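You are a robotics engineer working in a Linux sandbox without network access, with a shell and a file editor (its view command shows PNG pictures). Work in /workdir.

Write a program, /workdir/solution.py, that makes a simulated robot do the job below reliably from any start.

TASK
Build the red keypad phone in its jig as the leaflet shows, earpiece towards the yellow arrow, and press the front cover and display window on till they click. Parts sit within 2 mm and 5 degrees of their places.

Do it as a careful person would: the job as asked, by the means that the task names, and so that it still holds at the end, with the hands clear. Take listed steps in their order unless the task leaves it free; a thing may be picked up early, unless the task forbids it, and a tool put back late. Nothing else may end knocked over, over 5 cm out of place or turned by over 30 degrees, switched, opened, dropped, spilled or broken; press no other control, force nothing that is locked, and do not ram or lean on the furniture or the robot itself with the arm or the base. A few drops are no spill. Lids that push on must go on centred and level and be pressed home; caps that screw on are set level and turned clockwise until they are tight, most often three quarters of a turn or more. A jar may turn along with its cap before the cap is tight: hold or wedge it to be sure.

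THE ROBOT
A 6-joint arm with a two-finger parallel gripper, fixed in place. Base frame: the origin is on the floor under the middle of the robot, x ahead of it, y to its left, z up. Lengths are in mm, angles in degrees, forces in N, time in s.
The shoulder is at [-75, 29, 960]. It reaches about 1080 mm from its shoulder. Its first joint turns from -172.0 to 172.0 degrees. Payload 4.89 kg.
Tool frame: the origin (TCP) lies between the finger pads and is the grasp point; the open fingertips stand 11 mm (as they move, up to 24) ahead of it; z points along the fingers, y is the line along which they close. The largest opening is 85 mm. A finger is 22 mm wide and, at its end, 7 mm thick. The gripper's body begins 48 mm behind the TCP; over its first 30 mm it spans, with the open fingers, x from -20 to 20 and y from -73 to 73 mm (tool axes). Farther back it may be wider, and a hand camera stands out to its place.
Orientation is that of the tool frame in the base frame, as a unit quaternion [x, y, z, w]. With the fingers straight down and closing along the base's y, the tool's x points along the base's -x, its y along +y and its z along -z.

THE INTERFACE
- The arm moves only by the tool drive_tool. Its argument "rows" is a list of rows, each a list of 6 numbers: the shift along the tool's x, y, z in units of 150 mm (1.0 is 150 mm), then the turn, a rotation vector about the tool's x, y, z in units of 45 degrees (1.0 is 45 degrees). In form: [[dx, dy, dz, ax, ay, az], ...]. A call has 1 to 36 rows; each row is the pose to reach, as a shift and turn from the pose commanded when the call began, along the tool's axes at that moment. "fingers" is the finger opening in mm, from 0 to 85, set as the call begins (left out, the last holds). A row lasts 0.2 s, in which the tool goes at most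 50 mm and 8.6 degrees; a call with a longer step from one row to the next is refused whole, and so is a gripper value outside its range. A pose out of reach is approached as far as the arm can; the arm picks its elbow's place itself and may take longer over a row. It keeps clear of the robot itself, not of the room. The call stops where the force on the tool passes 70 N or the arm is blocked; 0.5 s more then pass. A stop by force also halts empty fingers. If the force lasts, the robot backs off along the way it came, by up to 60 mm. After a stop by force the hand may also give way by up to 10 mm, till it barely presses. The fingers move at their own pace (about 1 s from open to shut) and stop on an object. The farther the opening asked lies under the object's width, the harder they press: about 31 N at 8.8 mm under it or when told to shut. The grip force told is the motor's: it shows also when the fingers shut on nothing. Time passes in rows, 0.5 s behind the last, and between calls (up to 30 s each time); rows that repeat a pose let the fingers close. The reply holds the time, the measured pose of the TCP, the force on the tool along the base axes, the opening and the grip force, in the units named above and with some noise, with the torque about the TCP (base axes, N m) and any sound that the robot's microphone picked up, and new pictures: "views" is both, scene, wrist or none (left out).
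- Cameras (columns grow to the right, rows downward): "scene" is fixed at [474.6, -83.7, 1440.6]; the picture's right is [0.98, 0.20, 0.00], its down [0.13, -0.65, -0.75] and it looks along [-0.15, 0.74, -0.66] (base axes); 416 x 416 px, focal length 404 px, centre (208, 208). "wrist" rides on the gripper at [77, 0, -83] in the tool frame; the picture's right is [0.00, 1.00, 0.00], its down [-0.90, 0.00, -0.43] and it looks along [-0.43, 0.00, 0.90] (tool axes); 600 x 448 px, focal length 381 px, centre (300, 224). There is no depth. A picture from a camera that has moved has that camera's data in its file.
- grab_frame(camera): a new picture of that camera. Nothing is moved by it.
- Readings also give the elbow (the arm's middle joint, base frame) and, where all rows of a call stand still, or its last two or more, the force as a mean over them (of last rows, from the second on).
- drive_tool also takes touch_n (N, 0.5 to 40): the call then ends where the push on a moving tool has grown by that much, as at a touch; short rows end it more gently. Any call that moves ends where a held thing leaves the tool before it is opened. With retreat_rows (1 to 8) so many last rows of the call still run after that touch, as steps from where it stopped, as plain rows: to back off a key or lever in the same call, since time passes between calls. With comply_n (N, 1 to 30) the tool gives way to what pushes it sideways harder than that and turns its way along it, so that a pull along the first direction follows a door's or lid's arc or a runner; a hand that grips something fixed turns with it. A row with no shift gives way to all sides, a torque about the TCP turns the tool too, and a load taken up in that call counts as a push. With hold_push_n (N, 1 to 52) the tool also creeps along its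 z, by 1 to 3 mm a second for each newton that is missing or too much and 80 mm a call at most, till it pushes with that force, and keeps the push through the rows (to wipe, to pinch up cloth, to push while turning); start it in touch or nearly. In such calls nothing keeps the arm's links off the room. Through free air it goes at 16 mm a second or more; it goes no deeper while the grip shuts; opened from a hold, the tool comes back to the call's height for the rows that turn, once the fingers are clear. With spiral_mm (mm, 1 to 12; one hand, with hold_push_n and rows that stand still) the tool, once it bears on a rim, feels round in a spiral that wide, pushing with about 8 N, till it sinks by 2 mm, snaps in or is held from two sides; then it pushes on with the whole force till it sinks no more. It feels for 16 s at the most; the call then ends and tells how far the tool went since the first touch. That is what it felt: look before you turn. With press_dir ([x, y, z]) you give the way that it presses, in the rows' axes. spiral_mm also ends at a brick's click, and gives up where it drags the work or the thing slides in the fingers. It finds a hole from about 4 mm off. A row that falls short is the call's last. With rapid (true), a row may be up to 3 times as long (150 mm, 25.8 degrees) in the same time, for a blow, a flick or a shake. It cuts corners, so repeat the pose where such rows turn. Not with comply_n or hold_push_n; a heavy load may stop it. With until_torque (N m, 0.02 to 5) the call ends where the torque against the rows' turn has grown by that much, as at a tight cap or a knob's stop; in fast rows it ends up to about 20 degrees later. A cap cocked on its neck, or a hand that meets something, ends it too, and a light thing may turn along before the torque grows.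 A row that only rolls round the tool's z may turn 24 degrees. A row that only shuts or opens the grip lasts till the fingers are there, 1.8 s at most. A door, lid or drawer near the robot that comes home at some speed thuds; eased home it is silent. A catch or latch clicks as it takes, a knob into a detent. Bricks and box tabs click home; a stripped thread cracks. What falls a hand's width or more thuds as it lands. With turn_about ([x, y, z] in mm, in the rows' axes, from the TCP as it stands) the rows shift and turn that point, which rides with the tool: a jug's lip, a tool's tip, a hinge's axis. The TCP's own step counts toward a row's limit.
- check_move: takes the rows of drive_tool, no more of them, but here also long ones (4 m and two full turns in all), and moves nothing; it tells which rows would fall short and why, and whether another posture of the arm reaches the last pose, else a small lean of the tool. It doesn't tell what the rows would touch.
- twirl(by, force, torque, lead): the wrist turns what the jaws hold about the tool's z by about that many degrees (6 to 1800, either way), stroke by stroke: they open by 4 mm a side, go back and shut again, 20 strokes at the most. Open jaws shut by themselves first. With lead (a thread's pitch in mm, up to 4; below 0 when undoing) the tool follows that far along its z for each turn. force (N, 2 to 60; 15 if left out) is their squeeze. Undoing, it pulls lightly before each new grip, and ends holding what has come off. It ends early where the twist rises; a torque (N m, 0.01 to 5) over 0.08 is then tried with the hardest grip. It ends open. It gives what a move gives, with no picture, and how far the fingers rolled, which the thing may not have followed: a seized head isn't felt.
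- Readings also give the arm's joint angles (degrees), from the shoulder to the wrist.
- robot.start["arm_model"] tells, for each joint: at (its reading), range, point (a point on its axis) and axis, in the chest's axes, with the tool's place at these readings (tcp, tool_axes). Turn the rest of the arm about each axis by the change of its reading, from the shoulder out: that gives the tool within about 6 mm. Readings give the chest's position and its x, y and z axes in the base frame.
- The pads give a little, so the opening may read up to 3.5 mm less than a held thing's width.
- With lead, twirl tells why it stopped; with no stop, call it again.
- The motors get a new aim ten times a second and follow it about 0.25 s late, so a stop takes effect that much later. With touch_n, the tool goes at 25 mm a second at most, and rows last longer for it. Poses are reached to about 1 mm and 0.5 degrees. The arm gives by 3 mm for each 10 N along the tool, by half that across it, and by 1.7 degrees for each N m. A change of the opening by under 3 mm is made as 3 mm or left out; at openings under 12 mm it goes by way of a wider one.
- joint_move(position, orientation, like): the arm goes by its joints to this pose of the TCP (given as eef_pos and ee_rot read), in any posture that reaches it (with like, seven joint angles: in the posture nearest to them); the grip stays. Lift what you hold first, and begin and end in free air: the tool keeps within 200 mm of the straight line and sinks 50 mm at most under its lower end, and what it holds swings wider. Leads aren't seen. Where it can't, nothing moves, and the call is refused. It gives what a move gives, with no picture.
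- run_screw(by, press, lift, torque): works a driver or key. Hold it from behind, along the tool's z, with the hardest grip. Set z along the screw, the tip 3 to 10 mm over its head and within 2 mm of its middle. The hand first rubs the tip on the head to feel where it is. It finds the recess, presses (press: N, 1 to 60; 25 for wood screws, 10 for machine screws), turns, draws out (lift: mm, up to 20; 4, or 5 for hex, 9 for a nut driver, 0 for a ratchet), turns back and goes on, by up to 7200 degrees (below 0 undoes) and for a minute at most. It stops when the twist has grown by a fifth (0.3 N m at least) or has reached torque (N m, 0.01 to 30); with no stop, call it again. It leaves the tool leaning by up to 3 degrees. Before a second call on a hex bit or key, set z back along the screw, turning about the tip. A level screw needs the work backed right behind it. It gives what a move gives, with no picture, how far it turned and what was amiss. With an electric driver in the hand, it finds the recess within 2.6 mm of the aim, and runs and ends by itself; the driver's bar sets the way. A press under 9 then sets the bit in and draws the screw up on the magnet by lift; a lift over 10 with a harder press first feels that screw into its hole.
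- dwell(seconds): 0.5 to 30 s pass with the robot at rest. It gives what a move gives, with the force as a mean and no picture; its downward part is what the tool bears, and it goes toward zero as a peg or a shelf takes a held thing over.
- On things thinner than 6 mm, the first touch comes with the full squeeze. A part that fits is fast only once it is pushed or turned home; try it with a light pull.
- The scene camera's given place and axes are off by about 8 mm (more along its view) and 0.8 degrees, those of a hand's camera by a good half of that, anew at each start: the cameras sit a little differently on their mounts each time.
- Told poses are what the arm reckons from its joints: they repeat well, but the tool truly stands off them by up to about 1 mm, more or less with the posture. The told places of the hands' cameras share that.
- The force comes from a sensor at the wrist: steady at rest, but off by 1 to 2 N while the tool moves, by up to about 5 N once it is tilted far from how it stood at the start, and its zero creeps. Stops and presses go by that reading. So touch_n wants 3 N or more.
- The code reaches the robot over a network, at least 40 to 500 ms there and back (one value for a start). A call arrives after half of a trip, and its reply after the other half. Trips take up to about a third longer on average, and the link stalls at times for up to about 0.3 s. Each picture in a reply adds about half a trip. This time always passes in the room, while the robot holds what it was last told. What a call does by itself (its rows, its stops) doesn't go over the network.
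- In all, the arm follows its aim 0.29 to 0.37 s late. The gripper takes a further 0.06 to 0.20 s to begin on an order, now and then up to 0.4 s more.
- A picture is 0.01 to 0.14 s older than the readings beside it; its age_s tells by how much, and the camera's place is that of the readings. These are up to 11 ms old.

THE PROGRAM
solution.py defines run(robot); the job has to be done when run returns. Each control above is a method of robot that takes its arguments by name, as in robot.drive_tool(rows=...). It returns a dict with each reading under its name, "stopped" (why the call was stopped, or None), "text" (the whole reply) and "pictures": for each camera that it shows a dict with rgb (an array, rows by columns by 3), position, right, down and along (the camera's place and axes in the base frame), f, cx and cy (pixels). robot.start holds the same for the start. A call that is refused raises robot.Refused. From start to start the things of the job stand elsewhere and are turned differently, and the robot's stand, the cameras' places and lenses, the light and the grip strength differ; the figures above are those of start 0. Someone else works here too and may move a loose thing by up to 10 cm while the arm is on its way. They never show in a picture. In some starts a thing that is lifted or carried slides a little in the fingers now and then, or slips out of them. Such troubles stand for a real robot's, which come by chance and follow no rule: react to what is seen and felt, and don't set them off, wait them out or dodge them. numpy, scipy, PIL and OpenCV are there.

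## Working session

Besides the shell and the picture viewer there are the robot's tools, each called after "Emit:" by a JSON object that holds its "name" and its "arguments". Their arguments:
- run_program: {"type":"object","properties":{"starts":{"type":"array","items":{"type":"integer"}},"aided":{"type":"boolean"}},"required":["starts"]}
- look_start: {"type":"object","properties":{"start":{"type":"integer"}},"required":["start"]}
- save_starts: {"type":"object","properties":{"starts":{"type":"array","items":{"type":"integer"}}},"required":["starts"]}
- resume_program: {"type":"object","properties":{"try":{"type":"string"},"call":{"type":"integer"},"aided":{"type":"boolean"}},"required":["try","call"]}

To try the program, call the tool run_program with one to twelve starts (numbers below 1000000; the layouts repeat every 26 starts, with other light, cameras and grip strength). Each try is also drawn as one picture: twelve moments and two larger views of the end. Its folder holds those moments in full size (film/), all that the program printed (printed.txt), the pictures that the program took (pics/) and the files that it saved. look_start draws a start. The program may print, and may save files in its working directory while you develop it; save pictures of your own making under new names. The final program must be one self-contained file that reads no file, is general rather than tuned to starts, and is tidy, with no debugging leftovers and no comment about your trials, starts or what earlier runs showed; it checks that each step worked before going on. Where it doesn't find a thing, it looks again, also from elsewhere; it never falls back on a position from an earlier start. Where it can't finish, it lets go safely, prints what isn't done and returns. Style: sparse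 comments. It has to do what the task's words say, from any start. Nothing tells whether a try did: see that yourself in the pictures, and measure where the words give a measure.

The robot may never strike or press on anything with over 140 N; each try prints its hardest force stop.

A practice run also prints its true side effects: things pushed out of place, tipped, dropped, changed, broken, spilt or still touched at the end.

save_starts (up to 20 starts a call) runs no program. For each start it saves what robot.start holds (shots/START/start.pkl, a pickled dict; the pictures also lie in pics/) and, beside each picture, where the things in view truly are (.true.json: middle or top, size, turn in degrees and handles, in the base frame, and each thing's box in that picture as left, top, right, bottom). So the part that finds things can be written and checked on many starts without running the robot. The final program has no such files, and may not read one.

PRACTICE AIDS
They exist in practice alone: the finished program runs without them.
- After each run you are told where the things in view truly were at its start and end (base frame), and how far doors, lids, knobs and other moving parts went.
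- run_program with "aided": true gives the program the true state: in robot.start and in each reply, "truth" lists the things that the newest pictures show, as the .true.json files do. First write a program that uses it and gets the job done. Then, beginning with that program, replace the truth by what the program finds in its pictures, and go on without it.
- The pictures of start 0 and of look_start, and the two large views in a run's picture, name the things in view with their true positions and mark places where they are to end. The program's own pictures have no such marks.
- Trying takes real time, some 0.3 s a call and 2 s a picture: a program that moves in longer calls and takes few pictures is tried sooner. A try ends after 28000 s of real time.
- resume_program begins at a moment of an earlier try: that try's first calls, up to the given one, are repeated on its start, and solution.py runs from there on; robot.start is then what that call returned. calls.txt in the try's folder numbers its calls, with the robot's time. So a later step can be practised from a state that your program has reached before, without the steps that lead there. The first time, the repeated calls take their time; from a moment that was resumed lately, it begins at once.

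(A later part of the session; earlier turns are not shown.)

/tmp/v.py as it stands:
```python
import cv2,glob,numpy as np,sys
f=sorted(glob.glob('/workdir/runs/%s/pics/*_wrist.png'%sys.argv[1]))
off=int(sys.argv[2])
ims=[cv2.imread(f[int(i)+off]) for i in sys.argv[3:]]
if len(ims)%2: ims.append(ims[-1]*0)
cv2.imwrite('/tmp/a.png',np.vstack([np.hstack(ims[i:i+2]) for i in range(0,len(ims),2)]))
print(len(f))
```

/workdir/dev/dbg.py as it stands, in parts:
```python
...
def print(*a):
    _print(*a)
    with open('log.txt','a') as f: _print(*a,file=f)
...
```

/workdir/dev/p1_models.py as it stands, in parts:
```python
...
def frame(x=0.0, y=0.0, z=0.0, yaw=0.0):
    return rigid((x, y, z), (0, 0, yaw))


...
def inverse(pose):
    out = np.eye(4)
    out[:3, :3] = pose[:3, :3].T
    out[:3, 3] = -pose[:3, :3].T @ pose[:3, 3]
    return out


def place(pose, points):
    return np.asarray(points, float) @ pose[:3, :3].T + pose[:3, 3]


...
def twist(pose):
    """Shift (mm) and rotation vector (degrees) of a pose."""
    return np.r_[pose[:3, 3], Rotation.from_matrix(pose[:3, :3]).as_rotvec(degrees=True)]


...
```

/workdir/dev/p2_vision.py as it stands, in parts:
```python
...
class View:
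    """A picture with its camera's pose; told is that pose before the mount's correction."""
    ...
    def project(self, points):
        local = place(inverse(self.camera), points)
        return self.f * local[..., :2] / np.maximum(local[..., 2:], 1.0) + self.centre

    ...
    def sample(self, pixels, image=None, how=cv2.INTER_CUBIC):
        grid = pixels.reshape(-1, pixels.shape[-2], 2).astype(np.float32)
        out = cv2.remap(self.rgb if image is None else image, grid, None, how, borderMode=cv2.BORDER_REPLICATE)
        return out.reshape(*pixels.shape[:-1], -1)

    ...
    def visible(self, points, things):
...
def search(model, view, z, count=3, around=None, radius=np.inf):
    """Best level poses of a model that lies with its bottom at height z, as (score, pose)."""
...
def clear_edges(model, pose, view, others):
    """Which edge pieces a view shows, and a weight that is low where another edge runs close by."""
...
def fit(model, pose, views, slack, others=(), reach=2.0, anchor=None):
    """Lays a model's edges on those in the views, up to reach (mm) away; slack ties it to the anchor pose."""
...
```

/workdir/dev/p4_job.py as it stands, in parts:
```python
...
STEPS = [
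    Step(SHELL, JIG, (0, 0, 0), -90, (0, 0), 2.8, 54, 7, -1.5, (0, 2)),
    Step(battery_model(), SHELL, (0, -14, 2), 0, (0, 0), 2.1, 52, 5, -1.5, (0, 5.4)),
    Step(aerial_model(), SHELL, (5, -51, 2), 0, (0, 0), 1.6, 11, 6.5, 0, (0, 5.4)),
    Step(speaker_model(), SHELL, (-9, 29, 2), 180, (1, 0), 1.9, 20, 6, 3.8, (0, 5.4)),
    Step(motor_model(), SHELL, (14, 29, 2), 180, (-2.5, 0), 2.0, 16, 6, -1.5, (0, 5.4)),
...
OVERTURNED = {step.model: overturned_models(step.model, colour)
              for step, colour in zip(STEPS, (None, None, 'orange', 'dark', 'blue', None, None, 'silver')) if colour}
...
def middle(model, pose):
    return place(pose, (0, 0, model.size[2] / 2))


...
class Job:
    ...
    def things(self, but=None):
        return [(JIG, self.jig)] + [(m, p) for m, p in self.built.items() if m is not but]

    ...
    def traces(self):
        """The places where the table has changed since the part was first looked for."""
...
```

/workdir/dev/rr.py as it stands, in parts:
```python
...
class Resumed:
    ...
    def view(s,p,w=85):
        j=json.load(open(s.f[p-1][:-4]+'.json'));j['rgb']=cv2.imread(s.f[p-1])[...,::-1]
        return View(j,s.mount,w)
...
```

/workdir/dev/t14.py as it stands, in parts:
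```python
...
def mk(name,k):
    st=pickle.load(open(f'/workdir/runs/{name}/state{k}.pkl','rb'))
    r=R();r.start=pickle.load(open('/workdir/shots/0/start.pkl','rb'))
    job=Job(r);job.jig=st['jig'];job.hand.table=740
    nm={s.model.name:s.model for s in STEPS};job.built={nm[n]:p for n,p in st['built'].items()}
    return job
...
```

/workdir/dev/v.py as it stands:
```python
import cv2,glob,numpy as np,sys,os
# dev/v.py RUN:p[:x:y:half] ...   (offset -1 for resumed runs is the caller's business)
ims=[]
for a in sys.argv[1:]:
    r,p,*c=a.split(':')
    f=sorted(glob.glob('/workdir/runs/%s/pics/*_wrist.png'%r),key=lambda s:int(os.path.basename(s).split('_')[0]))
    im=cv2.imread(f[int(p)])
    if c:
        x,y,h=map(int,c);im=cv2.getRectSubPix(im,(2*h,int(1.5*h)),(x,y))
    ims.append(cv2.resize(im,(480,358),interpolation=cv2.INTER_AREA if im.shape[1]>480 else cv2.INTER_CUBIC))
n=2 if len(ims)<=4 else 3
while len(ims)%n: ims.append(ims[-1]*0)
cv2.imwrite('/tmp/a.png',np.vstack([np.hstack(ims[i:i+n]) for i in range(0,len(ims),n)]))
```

```bash
cd /workdir; for s in 36 38; do sed -n '/== shaker/,$p' runs/041_start$s/log.txt | grep -v -E "base|reg " | cut -c1-200 | head -70; echo; done
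```

```text
c224 p76 == shaker motor
c230 p79   hits [(0.62, [272.0, -54.0, 0.0]), (0.31, [191.0, 41.0, 0.0]), (0.31, [217.0, 24.0, 0.0]), (0.28, [-246.0, -109.0, -0.0]), (0.27, [-69.0, -15.0, -0.0])]
c234 p81   inspect [ 584.96  398.05  751.63 |  0.64 -0.26  -45.08] q0.53 [272.41 -54.6   -0.21] None [0.53]
c234 p81   grasp [ -2.5    0.   -26.32] yaw 180.00 16 0 True 11 3.40 4.86
c236 p82   before [ 0.2  -0.1  -0.   -0.    0.02  0.23] s0.72 c0.82 v1.00
c239 p82   at False high -0.37
c241 p83   gripped 15.90 20.00 [ 0.12 -0.09 -0.02 -0.04  0.08  0.06] s0.57 c0.48 v0.75
c242 p83   DROP [91.24  2.25 22.01 -2.6  17.13  5.17]
shaker motor: it slipped on purpose
c244 p83   TROUBLE [ 502.40  563.80  799.80 | -1.57 -17.27  140.02]
c250 p85   inspect [ 514.92  553.00  744.66 |  0.97  0.58 -142.53] q0.10 [113.25   5.26  -7.18] None [0.1]
c256 p88   traces [(4.6, [114.0, 2.0, 0.0]), (2.8, [272.0, -51.0, 0.0]), (1.0, [15.0, -42.0, -0.0])]
c260 p90   inspect [ 517.01  557.59  741.34 | -0.63 -0.25   37.79] q0.45 [111.48   9.98 -10.49] 0 [0.09 0.45 0.2  0.3  0.2 ]
c260 p90   hits [(0.53, [0.0, 6.0, -7.0]), (0.5, [116.0, -16.0, -7.0]), (0.3, [111.0, -20.0, -7.0]), (0.28, [-2.0, 6.0, -7.0]), (0.25, [-1.0, -24.0, -7.0])]
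c264 p92   inspect [ 500.47  535.85  745.18 |  0.12 -0.01  144.98] q0.49 [115.18 -17.08  -6.66] None [0.49]
c264 p92   grasp [ -0.    0.  -23.5] yaw 90.00 54.00 0 False 11 5.00 4.05
c266 p93   spot [  50. -140.  -12.   -0.   -0.   90.] 0.01
c268 p94   before [-0.09 -0.21 -0.06  0.07 -0.04 -0.02] s0.63 c0.84 v1.00
c270 p94   at False high -0.52
c272 p95   gripped 54.00 19.30 [ 0.31 -0.13 -0.49 -0.03  0.13  0.05] s0.60 c0.87 v0.85
c281 p97   inspect [ 515.98  558.42  739.39 | 12.98 -0.27   38.34] q0.26 [110.17   9.84 -12.45] 90 [0.13 0.2  0.26 0.21 0.21]
c281 p97   grasp [  0.01  -4.47 -30.33] yaw 90.00 15.80 -12 False 11 2.00 1.20
c281 p97   drag [ 0. 15.  0.] [ 517.18  556.84  772.14 |  0.00 -0.00  -45.06]
c284 p97   dragged [10.72 10.86  1.86] [-1.1, -0.9, 3.1]
c289 p99   inspect [ 524.34  569.66  741.51 | 13.05 -0.03   37.80] q0.20 [108.11  23.7  -10.32] 0 [0.12 0.2  0.2  0.2  0.2 ]
c295 p102   traces [(7.3, [89.0, -126.0, -0.0]), (7.2, [132.0, -27.0, 0.0]), (7.0, [57.0, -125.0, -0.0]), (7.0, [104.0, -28.0, 0.0]), (6.9, [103.0, -82.0, -0.0]), (6.8, [39.0, -128.0, -0.0])]
c299 p104   inspect [ 464.71  532.44  738.04 | -1.40 -22.61  136.07] q0.05 [ 92.34 -44.81 -13.8 ] None [0.05 0.03 0.03 0.03 0.03]
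c303 p106   inspect [ 521.00  569.86  752.92 | -0.25 -0.41   35.81] q0.20 [105.6   21.47   1.09] 0 [0.12 0.2  0.2  0.2  0.2 ]
c307 p108   inspect [ 437.21  499.10  738.74 |  6.56 24.24   48.99] q0.06 [ 96.52 -87.82 -13.11] None [0.06 0.03 0.03 0.03 0.03]
c311 p110   inspect [ 479.59  542.87  742.57 | -1.71 12.31  134.52] q0.06 [ 95.47 -26.9   -9.27] None [0.06 0.03 0.03 0.04 0.03]
c316 p112   inspect [ 406.58  534.01  750.43 | -19.76 29.77   70.37] q0.04 [ 50.17 -84.85  -1.42] None [0.04 0.01 0.01 0.01 0.01]
c321 p114   inspect [ 519.38  568.98  754.60 |  0.05 -0.40   40.29] q0.20 [105.08  19.71   2.77] 0 [0.06 0.2  0.03 0.19 0.2 ]
c325 p116   inspect [ 440.99  506.60  747.75 | 14.28 20.65  135.29] q0.06 [ 93.88 -79.85  -4.1 ] None [0.06 0.03 0.03 0.02 0.02]
c327 p117   hits [(0.33, [205.0, 40.0, 0.0]), (0.33, [-6.0, -15.0, -0.0]), (0.32, [205.0, 49.0, 0.0]), (0.32, [-12.0, -11.0, -12.0]), (0.31, [-7.0, -12.0, -12.0])]
c331 p119   inspect [ 618.06  525.61  751.62 | -18.58 -15.33   40.03] q0.08 [205.49  58.93  -0.2 ] None [0.08 0.04 0.04 0.04 0.04]
c335 p121   inspect [ 409.29  613.05  755.57 | 25.63 -13.78   50.55] q0.19 [ -3.87 -27.11   3.72] None [0.19 0.03 0.05 0.04 0.04]
c335 p121   hits [(0.31, [4.0, -9.0, -0.0]), (0.31, [-8.0, -2.0, -12.0]), (0.31, [2.0, 3.0, -12.0]), (0.31, [204.0, 32.0, 0.0]), (0.3, [217.0, 51.0, -12.0])]
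c339 p123   inspect [ 423.42  616.80  753.40 |  2.30 -23.96  136.52] q0.13 [  3.46 -14.45   1.56] None [0.13 0.03 0.05 0.05 0.05]
c343 p125   inspect [ 594.95  506.29  756.52 | -1.77  7.17   43.77] q0.07 [202.84  28.92   4.69] None [0.07 0.04 0.04 0.04 0.03]
c347 p127   inspect [ 587.51  499.26  759.00 | 29.78  3.82   57.05] q0.06 [202.56  18.69   7.18] None [0.06 0.04 0.04 0.03 0.03]
c351 p129   inspect [ 424.08  611.46  754.57 | 34.03  7.82  130.25] q0.15 [  7.71 -17.76   2.73] None [0.15 0.03 0.05 0.04 0.04]
c365 p136   hits [(0.33, [117.0, 19.0, 0.0]), (0.32, [106.0, 28.0, -12.0]), (0.32, [-6.0, -13.0, -0.0]), (0.32, [216.0, 32.0, 0.0]), (0.32, [209.0, 40.0, -12.0])]
c370 p138   inspect [ 525.26  572.84  753.70 | -0.23 -0.15   39.56] q0.20 [106.5   26.59   1.87] 0 [0.07 0.2  0.2  0.2  0.2 ]
c374 p140   inspect [ 409.82  611.07  756.31 | 25.95 -6.14   53.75] q0.16 [ -2.09 -28.12   4.46] None [0.16 0.04 0.05 0.04 0.05]
c378 p142   inspect [ 612.32  523.52  756.77 |  1.81  5.98   46.89] q0.08 [202.92  53.38   4.95] None [0.08 0.04 0.04 0.03 0.03]
c382 p144   inspect [ 613.78  525.87  753.03 |  8.07  0.58   48.03] q0.08 [202.28  56.08   1.21] None [0.08 0.04 0.04 0.03 0.04]
c386 p146   inspect [ 160.45  699.79  748.85 | -5.37  5.02 -121.90] q0.08 [-241.03 -141.99   -3.03] None [0.08 0.05 0.04 0.04 0.03]
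Stopped: the shaker motor could not be fitted. Not fitted: shaker motor, circuit board, display, earpiece, key mat, front cover, display window.
c387 p146 cpu 194.63

c529 p209 == shaker motor
c535 p212   hits [(0.65, [266.0, -46.0, 0.0]), (0.31, [193.0, 38.0, -0.0]), (0.31, [207.0, 39.0, -0.0]), (0.26, [-68.0, -16.0, 0.0]), (0.26, [-212.0, -98.0, 0.0])]
c539 p214   inspect [ 586.14  549.56  751.43 |  0.11 -0.22  -42.25] q0.50 [265.73 -46.52  -0.17] None [0.5]
c539 p214   grasp [ -2.5    0.   -26.32] yaw 180.00 16 0 True 11 3.40 4.86
c541 p215   before [-0.15 -0.21 -0.    0.    0.   -0.24] s0.71 c0.58 v1.00
c543 p215   at False high 0.24
c545 p216   gripped 16.00 19.50 [0.26 0.07 0.29 0.01 0.11 0.02] s0.60 c0.25 v0.75
c546 p216   DROP [80.84  8.65 21.99  9.98 -7.58 -2.67]
shaker motor: it slipped on purpose
c548 p216   TROUBLE [ 487.90  720.60  799.50 | 10.18  7.36  131.37]
c555 p218   inspect [ 492.73  720.99  763.71 | 14.72 -9.60   94.69] q0.13 [78.28  8.11 11.93] None [0.13]
c561 p221   traces [(4.0, [64.0, 6.0, -0.0]), (2.4, [265.0, -42.0, 0.0]), (1.1, [1.0, -36.0, 0.0]), (1.1, [22.0, -60.0, 0.0]), (1.0, [10.0, -55.0, 0.0]), (1.0, [41.0, 149.0, -0.0])]
c565 p223   inspect [ 483.00  732.45  739.92 | -0.39 -0.12  110.08] q0.26 [ 63.31   9.23 -11.87] 45 [0.2  0.2  0.2  0.26 0.21]
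c565 p223   hits [(0.64, [26.0, -141.0, -7.0]), (0.53, [1.0, 8.0, -7.0]), (0.38, [32.0, -141.0, -7.0]), (0.25, [-2.0, -21.0, -7.0]), (0.24, [-6.0, 3.0, -7.0])]
c565 p223   grasp [ -6.38   0.02 -30.56] yaw 0.00 10.04 0 False 11 3.80 3.62
c567 p224   spot [ -50. -215.  -12.    0.    0.   50.] 0.02
c570 p225   before [ 2.7  -1.19  0.   -0.    0.01 -3.24] s0.41 c0.54 v1.00
c572 p225   at True high 5.33
shaker motor: something is in the way of the fingers
c572 p225   TROUBLE [ 485.10  729.70  775.80 |  0.39  0.14  106.92]
c579 p227   inspect [ 478.66  728.31  744.48 | -4.49 13.93  120.77] q0.20 [63.18  3.24 -7.29] None [0.2 0.2 0.2 0.2 0.2]
c585 p230   traces [(3.6, [64.0, 5.0, -0.0]), (2.6, [265.0, -42.0, 0.0]), (1.0, [19.0, -50.0, 0.0])]
c589 p232   inspect [ 478.54  730.82  735.68 | 12.72  0.56  105.64] q0.24 [ 61.31   4.91 -16.1 ] 0 [0.17 0.2  0.2  0.2  0.24]
c593 p234   inspect [ 581.93  552.09  750.96 | -0.57 -12.96  138.87] q0.08 [260.96 -47.72  -0.64] None [0.08 0.04 0.05 0.04 0.05]
c597 p236   inspect [ 408.78  753.21  764.16 |  4.72  6.41   48.42] q0.13 [ -3.75 -28.71  12.45] None [0.13 0.05 0.05 0.05 0.05]
c599 p237   hits [(0.34, [67.0, 17.0, -12.0]), (0.33, [69.0, 11.0, -0.0]), (0.33, [-11.0, -10.0, -12.0]), (0.32, [-2.0, -7.0, -12.0]), (0.31, [-2.0, -27.0, 0.0])]
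c603 p239   inspect [ 487.10  736.62  739.40 |  0.09 -0.17  -90.50] q0.20 [ 63.23  15.08 -12.4 ] 0 [0.12 0.2  0.2  0.2  0.2 ]
c607 p241   inspect [ 444.31  741.24  765.86 |  4.66 -11.61  118.57] q0.13 [ 29.79 -11.94  14.12] 0 [0.12 0.01 0.06 0.06 0.13]
c607 p241   hits [(0.32, [-12.0, -21.0, -12.0]), (0.32, [2.0, 4.0, -12.0]), (0.31, [-9.0, -2.0, -12.0]), (0.31, [62.0, -8.0, 0.0]), (0.31, [-7.0, -18.0, -12.0])]
c611 p243   inspect [ 420.92  760.43  755.65 | -20.54 -21.27   40.78] q0.14 [ -0.31 -15.02   3.91] None [0.14 0.03 0.06 0.06 0.07]
c615 p245   inspect [ 461.28  734.82  760.31 | -0.31 11.58   45.64] q0.19 [46.31 -4.45  8.56] 0 [0.11 0.12 0.06 0.16 0.19]
c619 p247   inspect [ 480.65  730.76  745.12 |  0.11  0.10  111.22] q0.22 [62.84  6.38 -6.66] 45 [0.2  0.2  0.2  0.22 0.2 ]
c623 p249   inspect [ 600.15  661.02  754.24 | -9.60  0.51  140.36] q0.05 [196.55  42.     2.4 ] None [0.05 0.04 0.05 0.05 0.05]
c637 p256   hits [(0.38, [68.0, 17.0, -12.0]), (0.37, [69.0, 12.0, -0.0]), (0.32, [-11.0, -18.0, -12.0]), (0.31, [201.0, 56.0, -12.0]), (0.31, [-8.0, -27.0, -12.0])]
c641 p258   inspect [ 487.20  734.81  740.25 |  0.07 -0.03  107.88] q0.20 [ 64.59  13.87 -11.55] 0 [0.16 0.2  0.2  0.2  0.2 ]
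c645 p260   inspect [ 438.52  731.21  769.04 | 15.93 -18.43  172.88] q0.17 [ 32.82 -23.12  17.33] 0 [0.12 0.06 0.06 0.06 0.17]
c649 p262   inspect [ 609.10  675.37  755.34 | -10.55 -7.01   42.90] q0.08 [192.68  58.46   3.45] None [0.08 0.05 0.04 0.04 0.04]
c653 p264   inspect [ 593.00  672.28  736.75 | 10.11 -8.25   50.18] q0.05 [183.53  44.82 -15.1 ] None [0.05 0.04 0.04 0.04 0.04]
c657 p266   inspect [  99.65 1018.62  753.19 | -21.40 -13.70   67.41] q0.06 [-409.92  -60.87    1.49] None [0.06 0.03 0.03 0.03 0.03]
c657 p266   hits [(0.64, [25.0, -142.0, -7.0]), (0.56, [0.0, 7.0, -7.0]), (0.36, [31.0, -141.0, -7.0]), (0.24, [-1.0, -23.0, -7.0]), (0.23, [-5.0, 4.0, -7.0])]
c661 p268   inspect [ 350.62  654.72  739.88 | -0.06 -0.11   44.74] q0.49 [  25.11 -139.45  -11.53] None [0.49]
c661 p268   grasp [ -0.    0.  -23.5] yaw 90.00 54.00 0 False 11 5.00 4.05
c663 p269   spot [   0. -240.  -12.    0.    0.   90.] 0.02
c666 p270   before [-0.06  0.15 -0.08  0.04 -0.07 -0.  ] s0.64 c0.95 v1.00
c668 p270   at False high 0.06
c670 p271   gripped 54.10 17.80 [ 0.02  0.04  0.   -0.03  0.17 -0.15] s0.58 c0.95 v0.84
c679 p273   inspect [ 358.29  702.26  759.41 | 13.00  0.03  133.76] q0.02 [  -3.21 -100.45    7.89] 45 [0.02 0.   0.02 0.02 0.01]
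c685 p276   traces [(7.2, [32.0, -125.0, 0.0]), (6.5, [-38.0, -225.0, 1.0]), (6.2, [91.0, -150.0, 0.0]), (6.1, [65.0, -123.0, 0.0]), (6.1, [41.0, -222.0, 1.0]), (6.0, [-39.0, -254.0, 1.0])]
c689 p278   inspect [ 369.34  704.46  756.54 | -24.11 -6.00  137.58] q0.02 [  3.02 -91.07   5.  ] 0 [0.01 0.   0.01 0.02 0.02]
c693 p280   inspect [ 383.67  672.58  748.15 | -1.69  4.33   43.56] q0.01 [  35.74 -103.41   -3.35] None [0.01 0.   0.   0.01 0.01]
c697 p282   inspect [ 398.56  693.55  754.68 | 10.94 -30.91   44.37] q0.07 [ 31.36 -78.04   3.11] None [0.07 0.03 0.02 0.03 0.02]
c701 p284   inspect [ 214.77  657.76  736.93 | -4.51 21.40  129.71] q0.01 [ -72.82 -233.66  -14.26] None [0.01 0.   0.   0.   0.  ]
c705 p286   inspect [ 388.84  605.69  749.20 |  2.96 21.76  -59.09] q0.01 [  86.82 -146.89   -2.18] None [0.01 0.   0.   0.   0.  ]
c709 p288   inspect [ 411.95  674.55  760.49 | 23.24 -1.73  150.07] q0.06 [ 54.27 -81.93   8.94] None [0.06 0.01 0.01 0.01 0.01]
c713 p290   inspect [ 298.55  563.56  755.22 | -9.77 -18.84  133.59] q0.01 [  53.05 -240.61    4.07] None [0.01 0.01 0.   0.01 0.01]
c715 p291   hits [(0.32, [-1.0, 8.0, -12.0]), (0.31, [-5.0, -22.0, 0.0]), (0.3, [-5.0, -6.0, 0.0]), (0.3, [-6.0, -12.0, 0.0]), (0.3, [-8.0, 0.0, -12.0])]
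c719 p293   inspect [ 416.23  758.37  754.95 | -14.91 -15.26   44.14] q0.17 [ -2.15 -19.81   3.22] None [0.17 0.06 0.07 0.04 0.06]
c723 p295   inspect [ 417.15  757.30  757.10 |  0.21 -2.44  135.23] q0.12 [ -0.75 -19.91   5.37] None [0.12 0.05 0.06 0.05 0.06]
c723 p295   hits [(0.31, [-0.0, -6.0, 0.0]), (0.31, [-3.0, -8.0, 0.0]), (0.31, [-8.0, -17.0, -12.0]), (0.31, [-9.0, -1.0, -12.0]), (0.31, [192.0, 40.0, -12.0])]
c727 p297   inspect [ 462.54  738.66  760.35 | -12.94  1.15  132.52] q0.20 [44.47 -0.85  8.59] 0 [0.14 0.05 0.15 0.14 0.2 ]
c731 p299   inspect [ 603.68  672.02  753.59 |  6.49 -5.62   49.31] q0.07 [191.24  52.26   1.71] None [0.07 0.05 0.05 0.05 0.04]
c735 p301   inspect [ 423.27  766.36  755.91 | 24.50 -6.08   57.14] q0.15 [-2.85 -9.18  4.15] None [0.15 0.05 0.05 0.05 0.04]
c739 p303   inspect [ 194.16  826.14  749.06 |  6.77 -6.97  150.17] q0.09 [-206.77 -129.55   -2.42] None [0.09 0.04 0.05 0.05 0.05]
c753 p310   hits [(0.35, [69.0, 12.0, -0.0]), (0.35, [68.0, 17.0, -12.0]), (0.33, [188.0, 55.0, -12.0]), (0.31, [196.0, 47.0, -12.0]), (0.31, [188.0, 47.0, -12.0])]
c757 p312   inspect [ 490.47  731.65  748.26 | -0.35  0.01    2.71] q0.20 [69.13 13.99 -3.54] 0 [0.17 0.2  0.2  0.2  0.2 ]
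c761 p314   inspect [ 601.71  670.59  758.11 | -4.24 -5.04   45.36] q0.06 [190.86  49.86   6.25] None [0.06 0.05 0.04 0.04 0.04]
c765 p316   inspect [ 610.07  675.20  753.69 | -21.66  9.45   28.00] q0.08 [193.49  59.03   1.8 ] None [0.08 0.05 0.04 0.05 0.04]
c769 p318   inspect [ 100.61 1066.37  758.62 | -5.83 23.19  130.77] q0.14 [-443.1   -26.51    6.82] 90 [0.08 0.11 0.14 0.12 0.11]
c773 p320   inspect [ 210.72  853.69  749.51 | -18.56  2.20  151.26] q0.09 [-214.63  -98.38   -2.06] None [0.09 0.04 0.05 0.05 0.05]
Stopped: the shaker motor could not be fitted. Not fitted: shaker motor, circuit board, display, earpiece, key mat, front cover, display window.
```

```bash
cd /workdir && python dev/v.py 041_start36:89:370:200:70 041_start36:96:370:200:70 041_start36:97:230:200:70 041_start36:98:370:200:70 041_start36:99:230:200:70 041_start36:137:370:200:70 041_start38:222:370:200:70 041_start38:223:230:200:70 041_start38:226:370:200:70 041_start38:227:230:200:70 041_start38:238:370:200:70 041_start38:239:230:200:70; python -c "
import cv2;a=cv2.imread('/tmp/a.png');cv2.imwrite('/tmp/a.png',cv2.resize(a,None,fx=.8,fy=.8,interpolation=cv2.INTER_AREA))"
```

```text
(no output)
```

View /tmp/a.png

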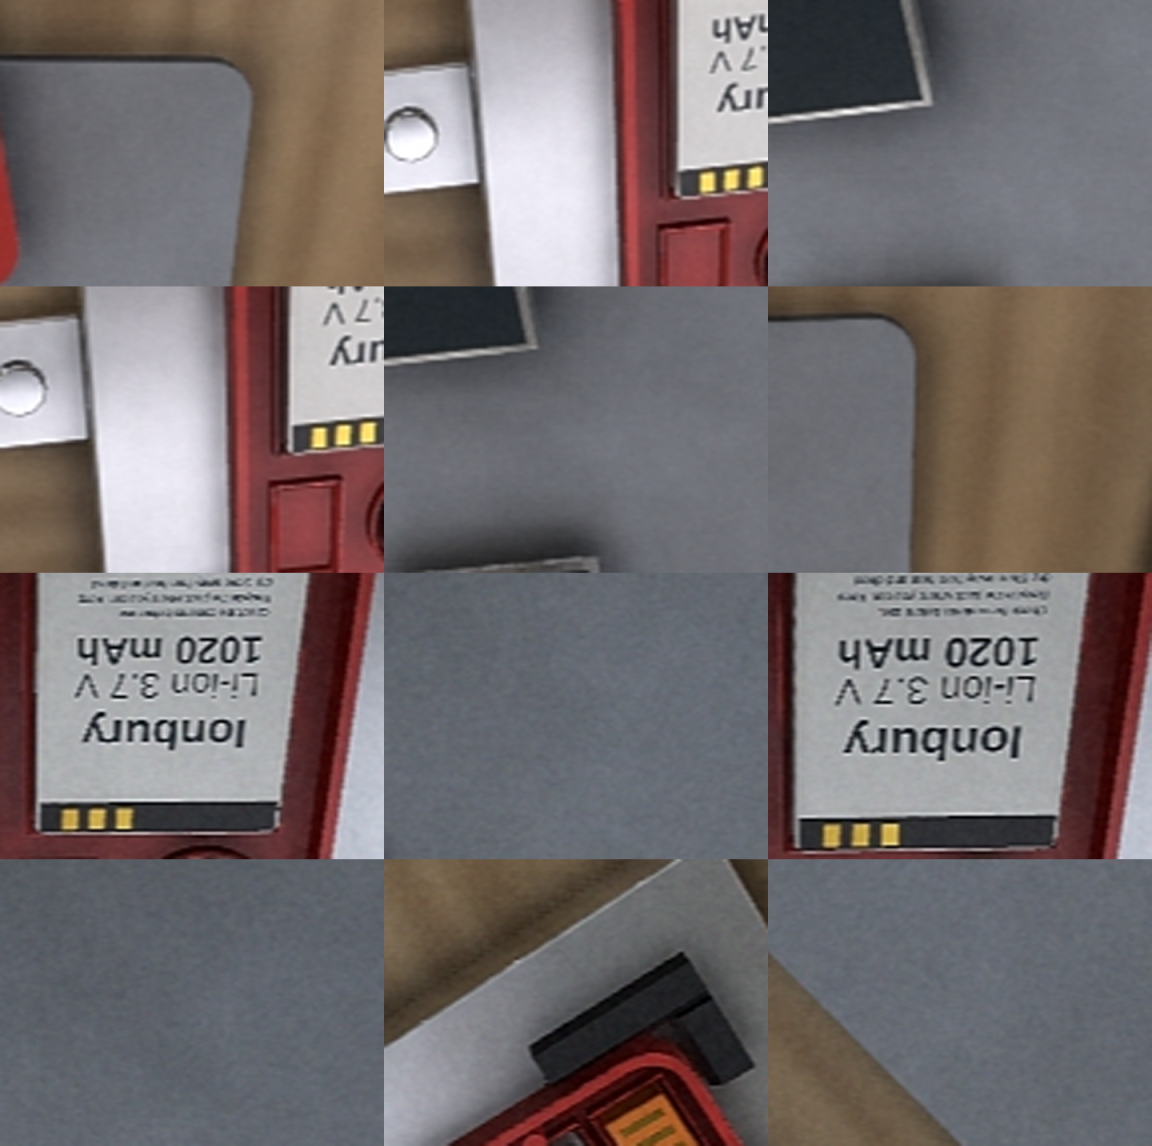

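```bash
cd /workdir && python dev/v.py 041_start36:89:200:224:70 041_start36:96:200:224:70 041_start36:97:400:224:70 041_start36:98:200:224:70 041_start36:99:400:224:70 041_start36:137:200:224:70 041_start38:222:200:224:70 041_start38:223:400:224:70 041_start38:226:200:224:70 041_start38:227:400:224:70 041_start38:238:200:224:70 041_start38:239:400:224:70; python -c "
import cv2;a=cv2.imread('/tmp/a.png');cv2.imwrite('/tmp/a.png',cv2.resize(a,None,fx=.8,fy=.8,interpolation=cv2.INTER_AREA))"
```

```text
(no output)
```

View /tmp/a.png

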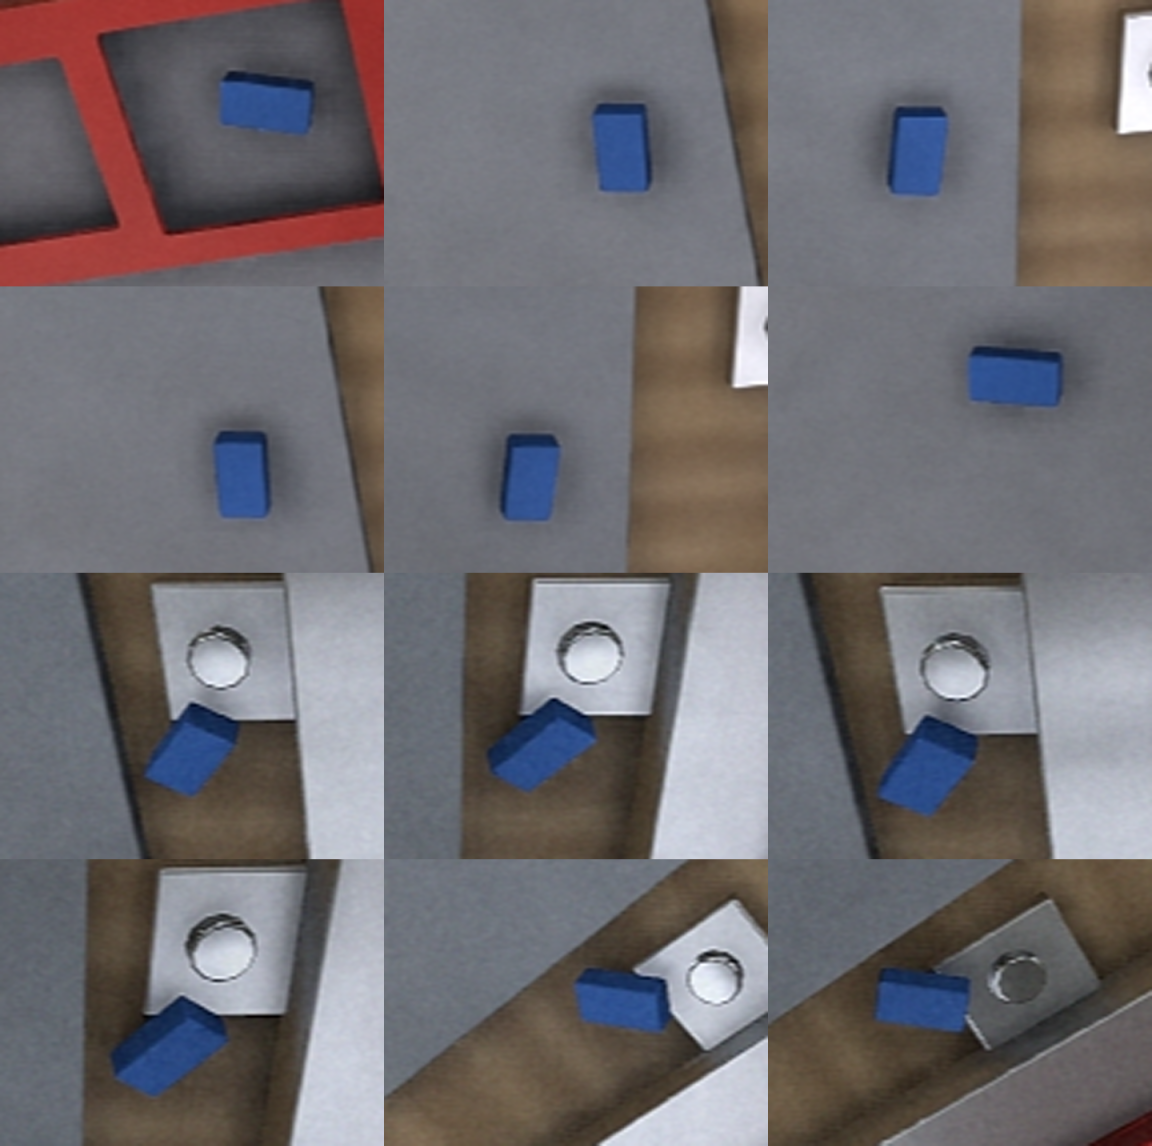

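```bash
cd /workdir && cat > dev/t18.py <<'E'
__name__='x'
exec(open('/workdir/dev/t14.py').read())
import glob,json,re,sys
np.set_printoptions(precision=2,suppress=True,linewidth=200)
def views(run,ps_,mount):
    fs_=sorted(glob.glob(f'/workdir/runs/{run}/pics/*_wrist.png'),key=lambda s:int(s.split('/')[-1].split('_')[0]))
    out=[]
    for p in ps_:
        f=fs_[p];j=json.load(open(f[:-4]+'.json'));j['rgb']=cv2.imread(f)[...,::-1];out.append(View(j,mount,85))
    return out
def draw(view,shape,pose,others=(),h=30,k=5):
    c=view.project(middle(shape,pose));c=np.round(c)
    im=cv2.resize(cv2.getRectSubPix(view.rgb[...,::-1].astype(np.uint8),(2*h+1,2*h+1),tuple(c)),None,fx=k,fy=k,interpolation=cv2.INTER_CUBIC)
    shown,w=clear_edges(shape,pose,view,list(others))
    for e in view.project(place(pose,shape.ends[shown])):
        q=((e-c+h+.5)*k-.5)*16
        cv2.line(im,tuple(q[0].astype(int)),tuple(q[1].astype(int)),(0,255,255),1,cv2.LINE_AA,4)
    return im
def setup(run,k,p):
    job=mk(run,k);st=pickle.load(open(f'/workdir/runs/{run}/state{k}.pkl','rb'));job.hand.table=job.jig[2,3]-12
    return job,views(run,(p-1,p),st['mount'])
E
cat > /tmp/t.py <<'E'
exec(open('/workdir/dev/t18.py').read())
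ims=[]
for p,(x,y) in ((97,(110,10)),(99,(108,23.7)),(138,(108,23.7))):
    job,vs=setup('041_start36',4,p)
    sh=OVERTURNED[STEPS[4].model][0]
    for z in (-12,-7,0):
        hit=search(sh,vs[0],job.jig[2,3]+z,1,place(job.jig,(x,y,0)),30)[0]
        f=fit(sh,hit[1],vs,(30,30,2,1,1,30),[],3.5)
        print(p,z,'%.2f'%hit[0],twist(inverse(job.jig)@f.pose),np.array(f[1:4]))
        if z==-7: ims+=[draw(v,sh,f.pose) for v in vs]
    print(vs[0].sample(vs[0].project(place(f.pose,sh.spots))[None])[0][:3])
cv2.imwrite('/tmp/a.png',np.vstack([np.hstack(ims[0::2]),np.hstack(ims[1::2])]))
E
python /tmp/t.py
```

```text
97 -12 0.85 [109.77   9.24  -7.71   0.11  -0.09  82.58] [0.7  0.94 0.96]
97 -7 0.85 [109.76   9.17  -7.54   0.1   -0.1   82.54] [0.7  0.94 0.96]
97 0 0.83 [109.75   9.07  -7.31   0.11  -0.1   82.55] [0.69 0.94 0.96]
[[ 50.    83.   147.08]
 [ 50.    84.   147.  ]
 [ 51.25  84.96 148.17]]
99 -12 0.86 [110.21  24.68  -7.74  -0.09   0.1   82.74] [0.69 0.95 0.96]
99 -7 0.84 [110.21  24.6   -7.57  -0.08   0.1   82.74] [0.69 0.95 0.96]
99 0 0.81 [110.19  24.47  -7.32  -0.09   0.11  82.62] [0.68 0.95 0.96]
[[ 50.39  82.78 148.7 ]
 [ 48.38  82.38 147.16]
 [ 53.19  87.3  152.5 ]]
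138 -12 0.86 [110.    24.2   -7.1   -0.56  -0.35  82.78] [0.68 0.98 0.96]
138 -7 0.86 [109.89  24.18  -6.83  -0.56  -0.33  82.78] [0.68 0.98 0.96]
138 0 0.85 [109.71  24.15  -6.39  -0.54  -0.4   82.65] [0.67 0.98 0.96]
[[ 45.72  80.11 140.89]
 [ 45.26  79.36 143.3 ]
 [ 44.66  78.54 140.04]]
```

View /tmp/a.png

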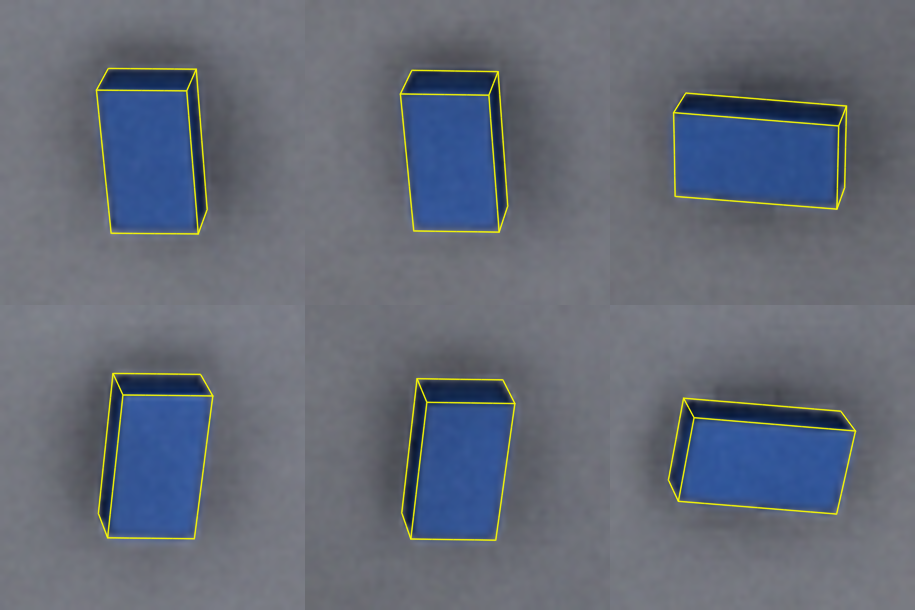

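```bash
cd /workdir && cat > /tmp/t.py <<'E'
exec(open('/workdir/dev/t18.py').read())
ims=[]
run='041_start36'
job,vs=setup(run,4,97)
st=pickle.load(open(f'/workdir/runs/{run}/state4.pkl','rb'))
sh=OVERTURNED[STEPS[4].model][0]
job.before=views(run,(77,78,79),st['mount'])
for S,pose in (((86,87,88),job.jig@frame(109.8,9.2,-7.5,82.5)),((100,101,102),job.jig@frame(110.2,24.6,-7.5,82.5))):
    job.survey=views(run,S,st['mount'])
    job.traces();print()
    spots=place(pose,sh.spots)
    for v,c in job.changes:
        print(v.visible(spots,job.things()).mean(),v.sample(v.project(spots)[None],c).mean(),v.project(spots).mean(0))
        im=v.rgb[...,::-1].astype(np.uint8).copy()
        im[...,1]=np.maximum(im[...,1],(c*40).clip(0,255))
        for q in v.project(spots): cv2.circle(im,tuple(q.astype(int)),1,(0,0,255),-1)
        ims.append(cv2.resize(im,(480,358)))
cv2.imwrite('/tmp/a.png',np.vstack([np.hstack(ims[:3]),np.hstack(ims[3:])]))
E
python /tmp/t.py
```

```text
  traces [(4.6, [114.0, 2.0, 0.0]), (2.8, [272.0, -51.0, 0.0]), (1.0, [15.0, -42.0, -0.0])] 
0.0 0.31200084 [-238.69   33.8 ]
0.0 0.26161194 [124.46 344.97]
0.4444444444444444 3.5210543 [445.66 292.5 ]
  traces [(7.3, [89.0, -126.0, -0.0]), (7.2, [132.0, -27.0, 0.0]), (7.0, [57.0, -125.0, -0.0]), (7.0, [104.0, -28.0, 0.0]), (6.9, [103.0, -82.0, -0.0]), (6.8, [39.0, -128.0, -0.0])] 
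0.0 0.4616403 [-244.48   50.56]
0.0 0.09232333 [121.43 357.62]
0.0 0.33142668 [443.45 308.31]
```

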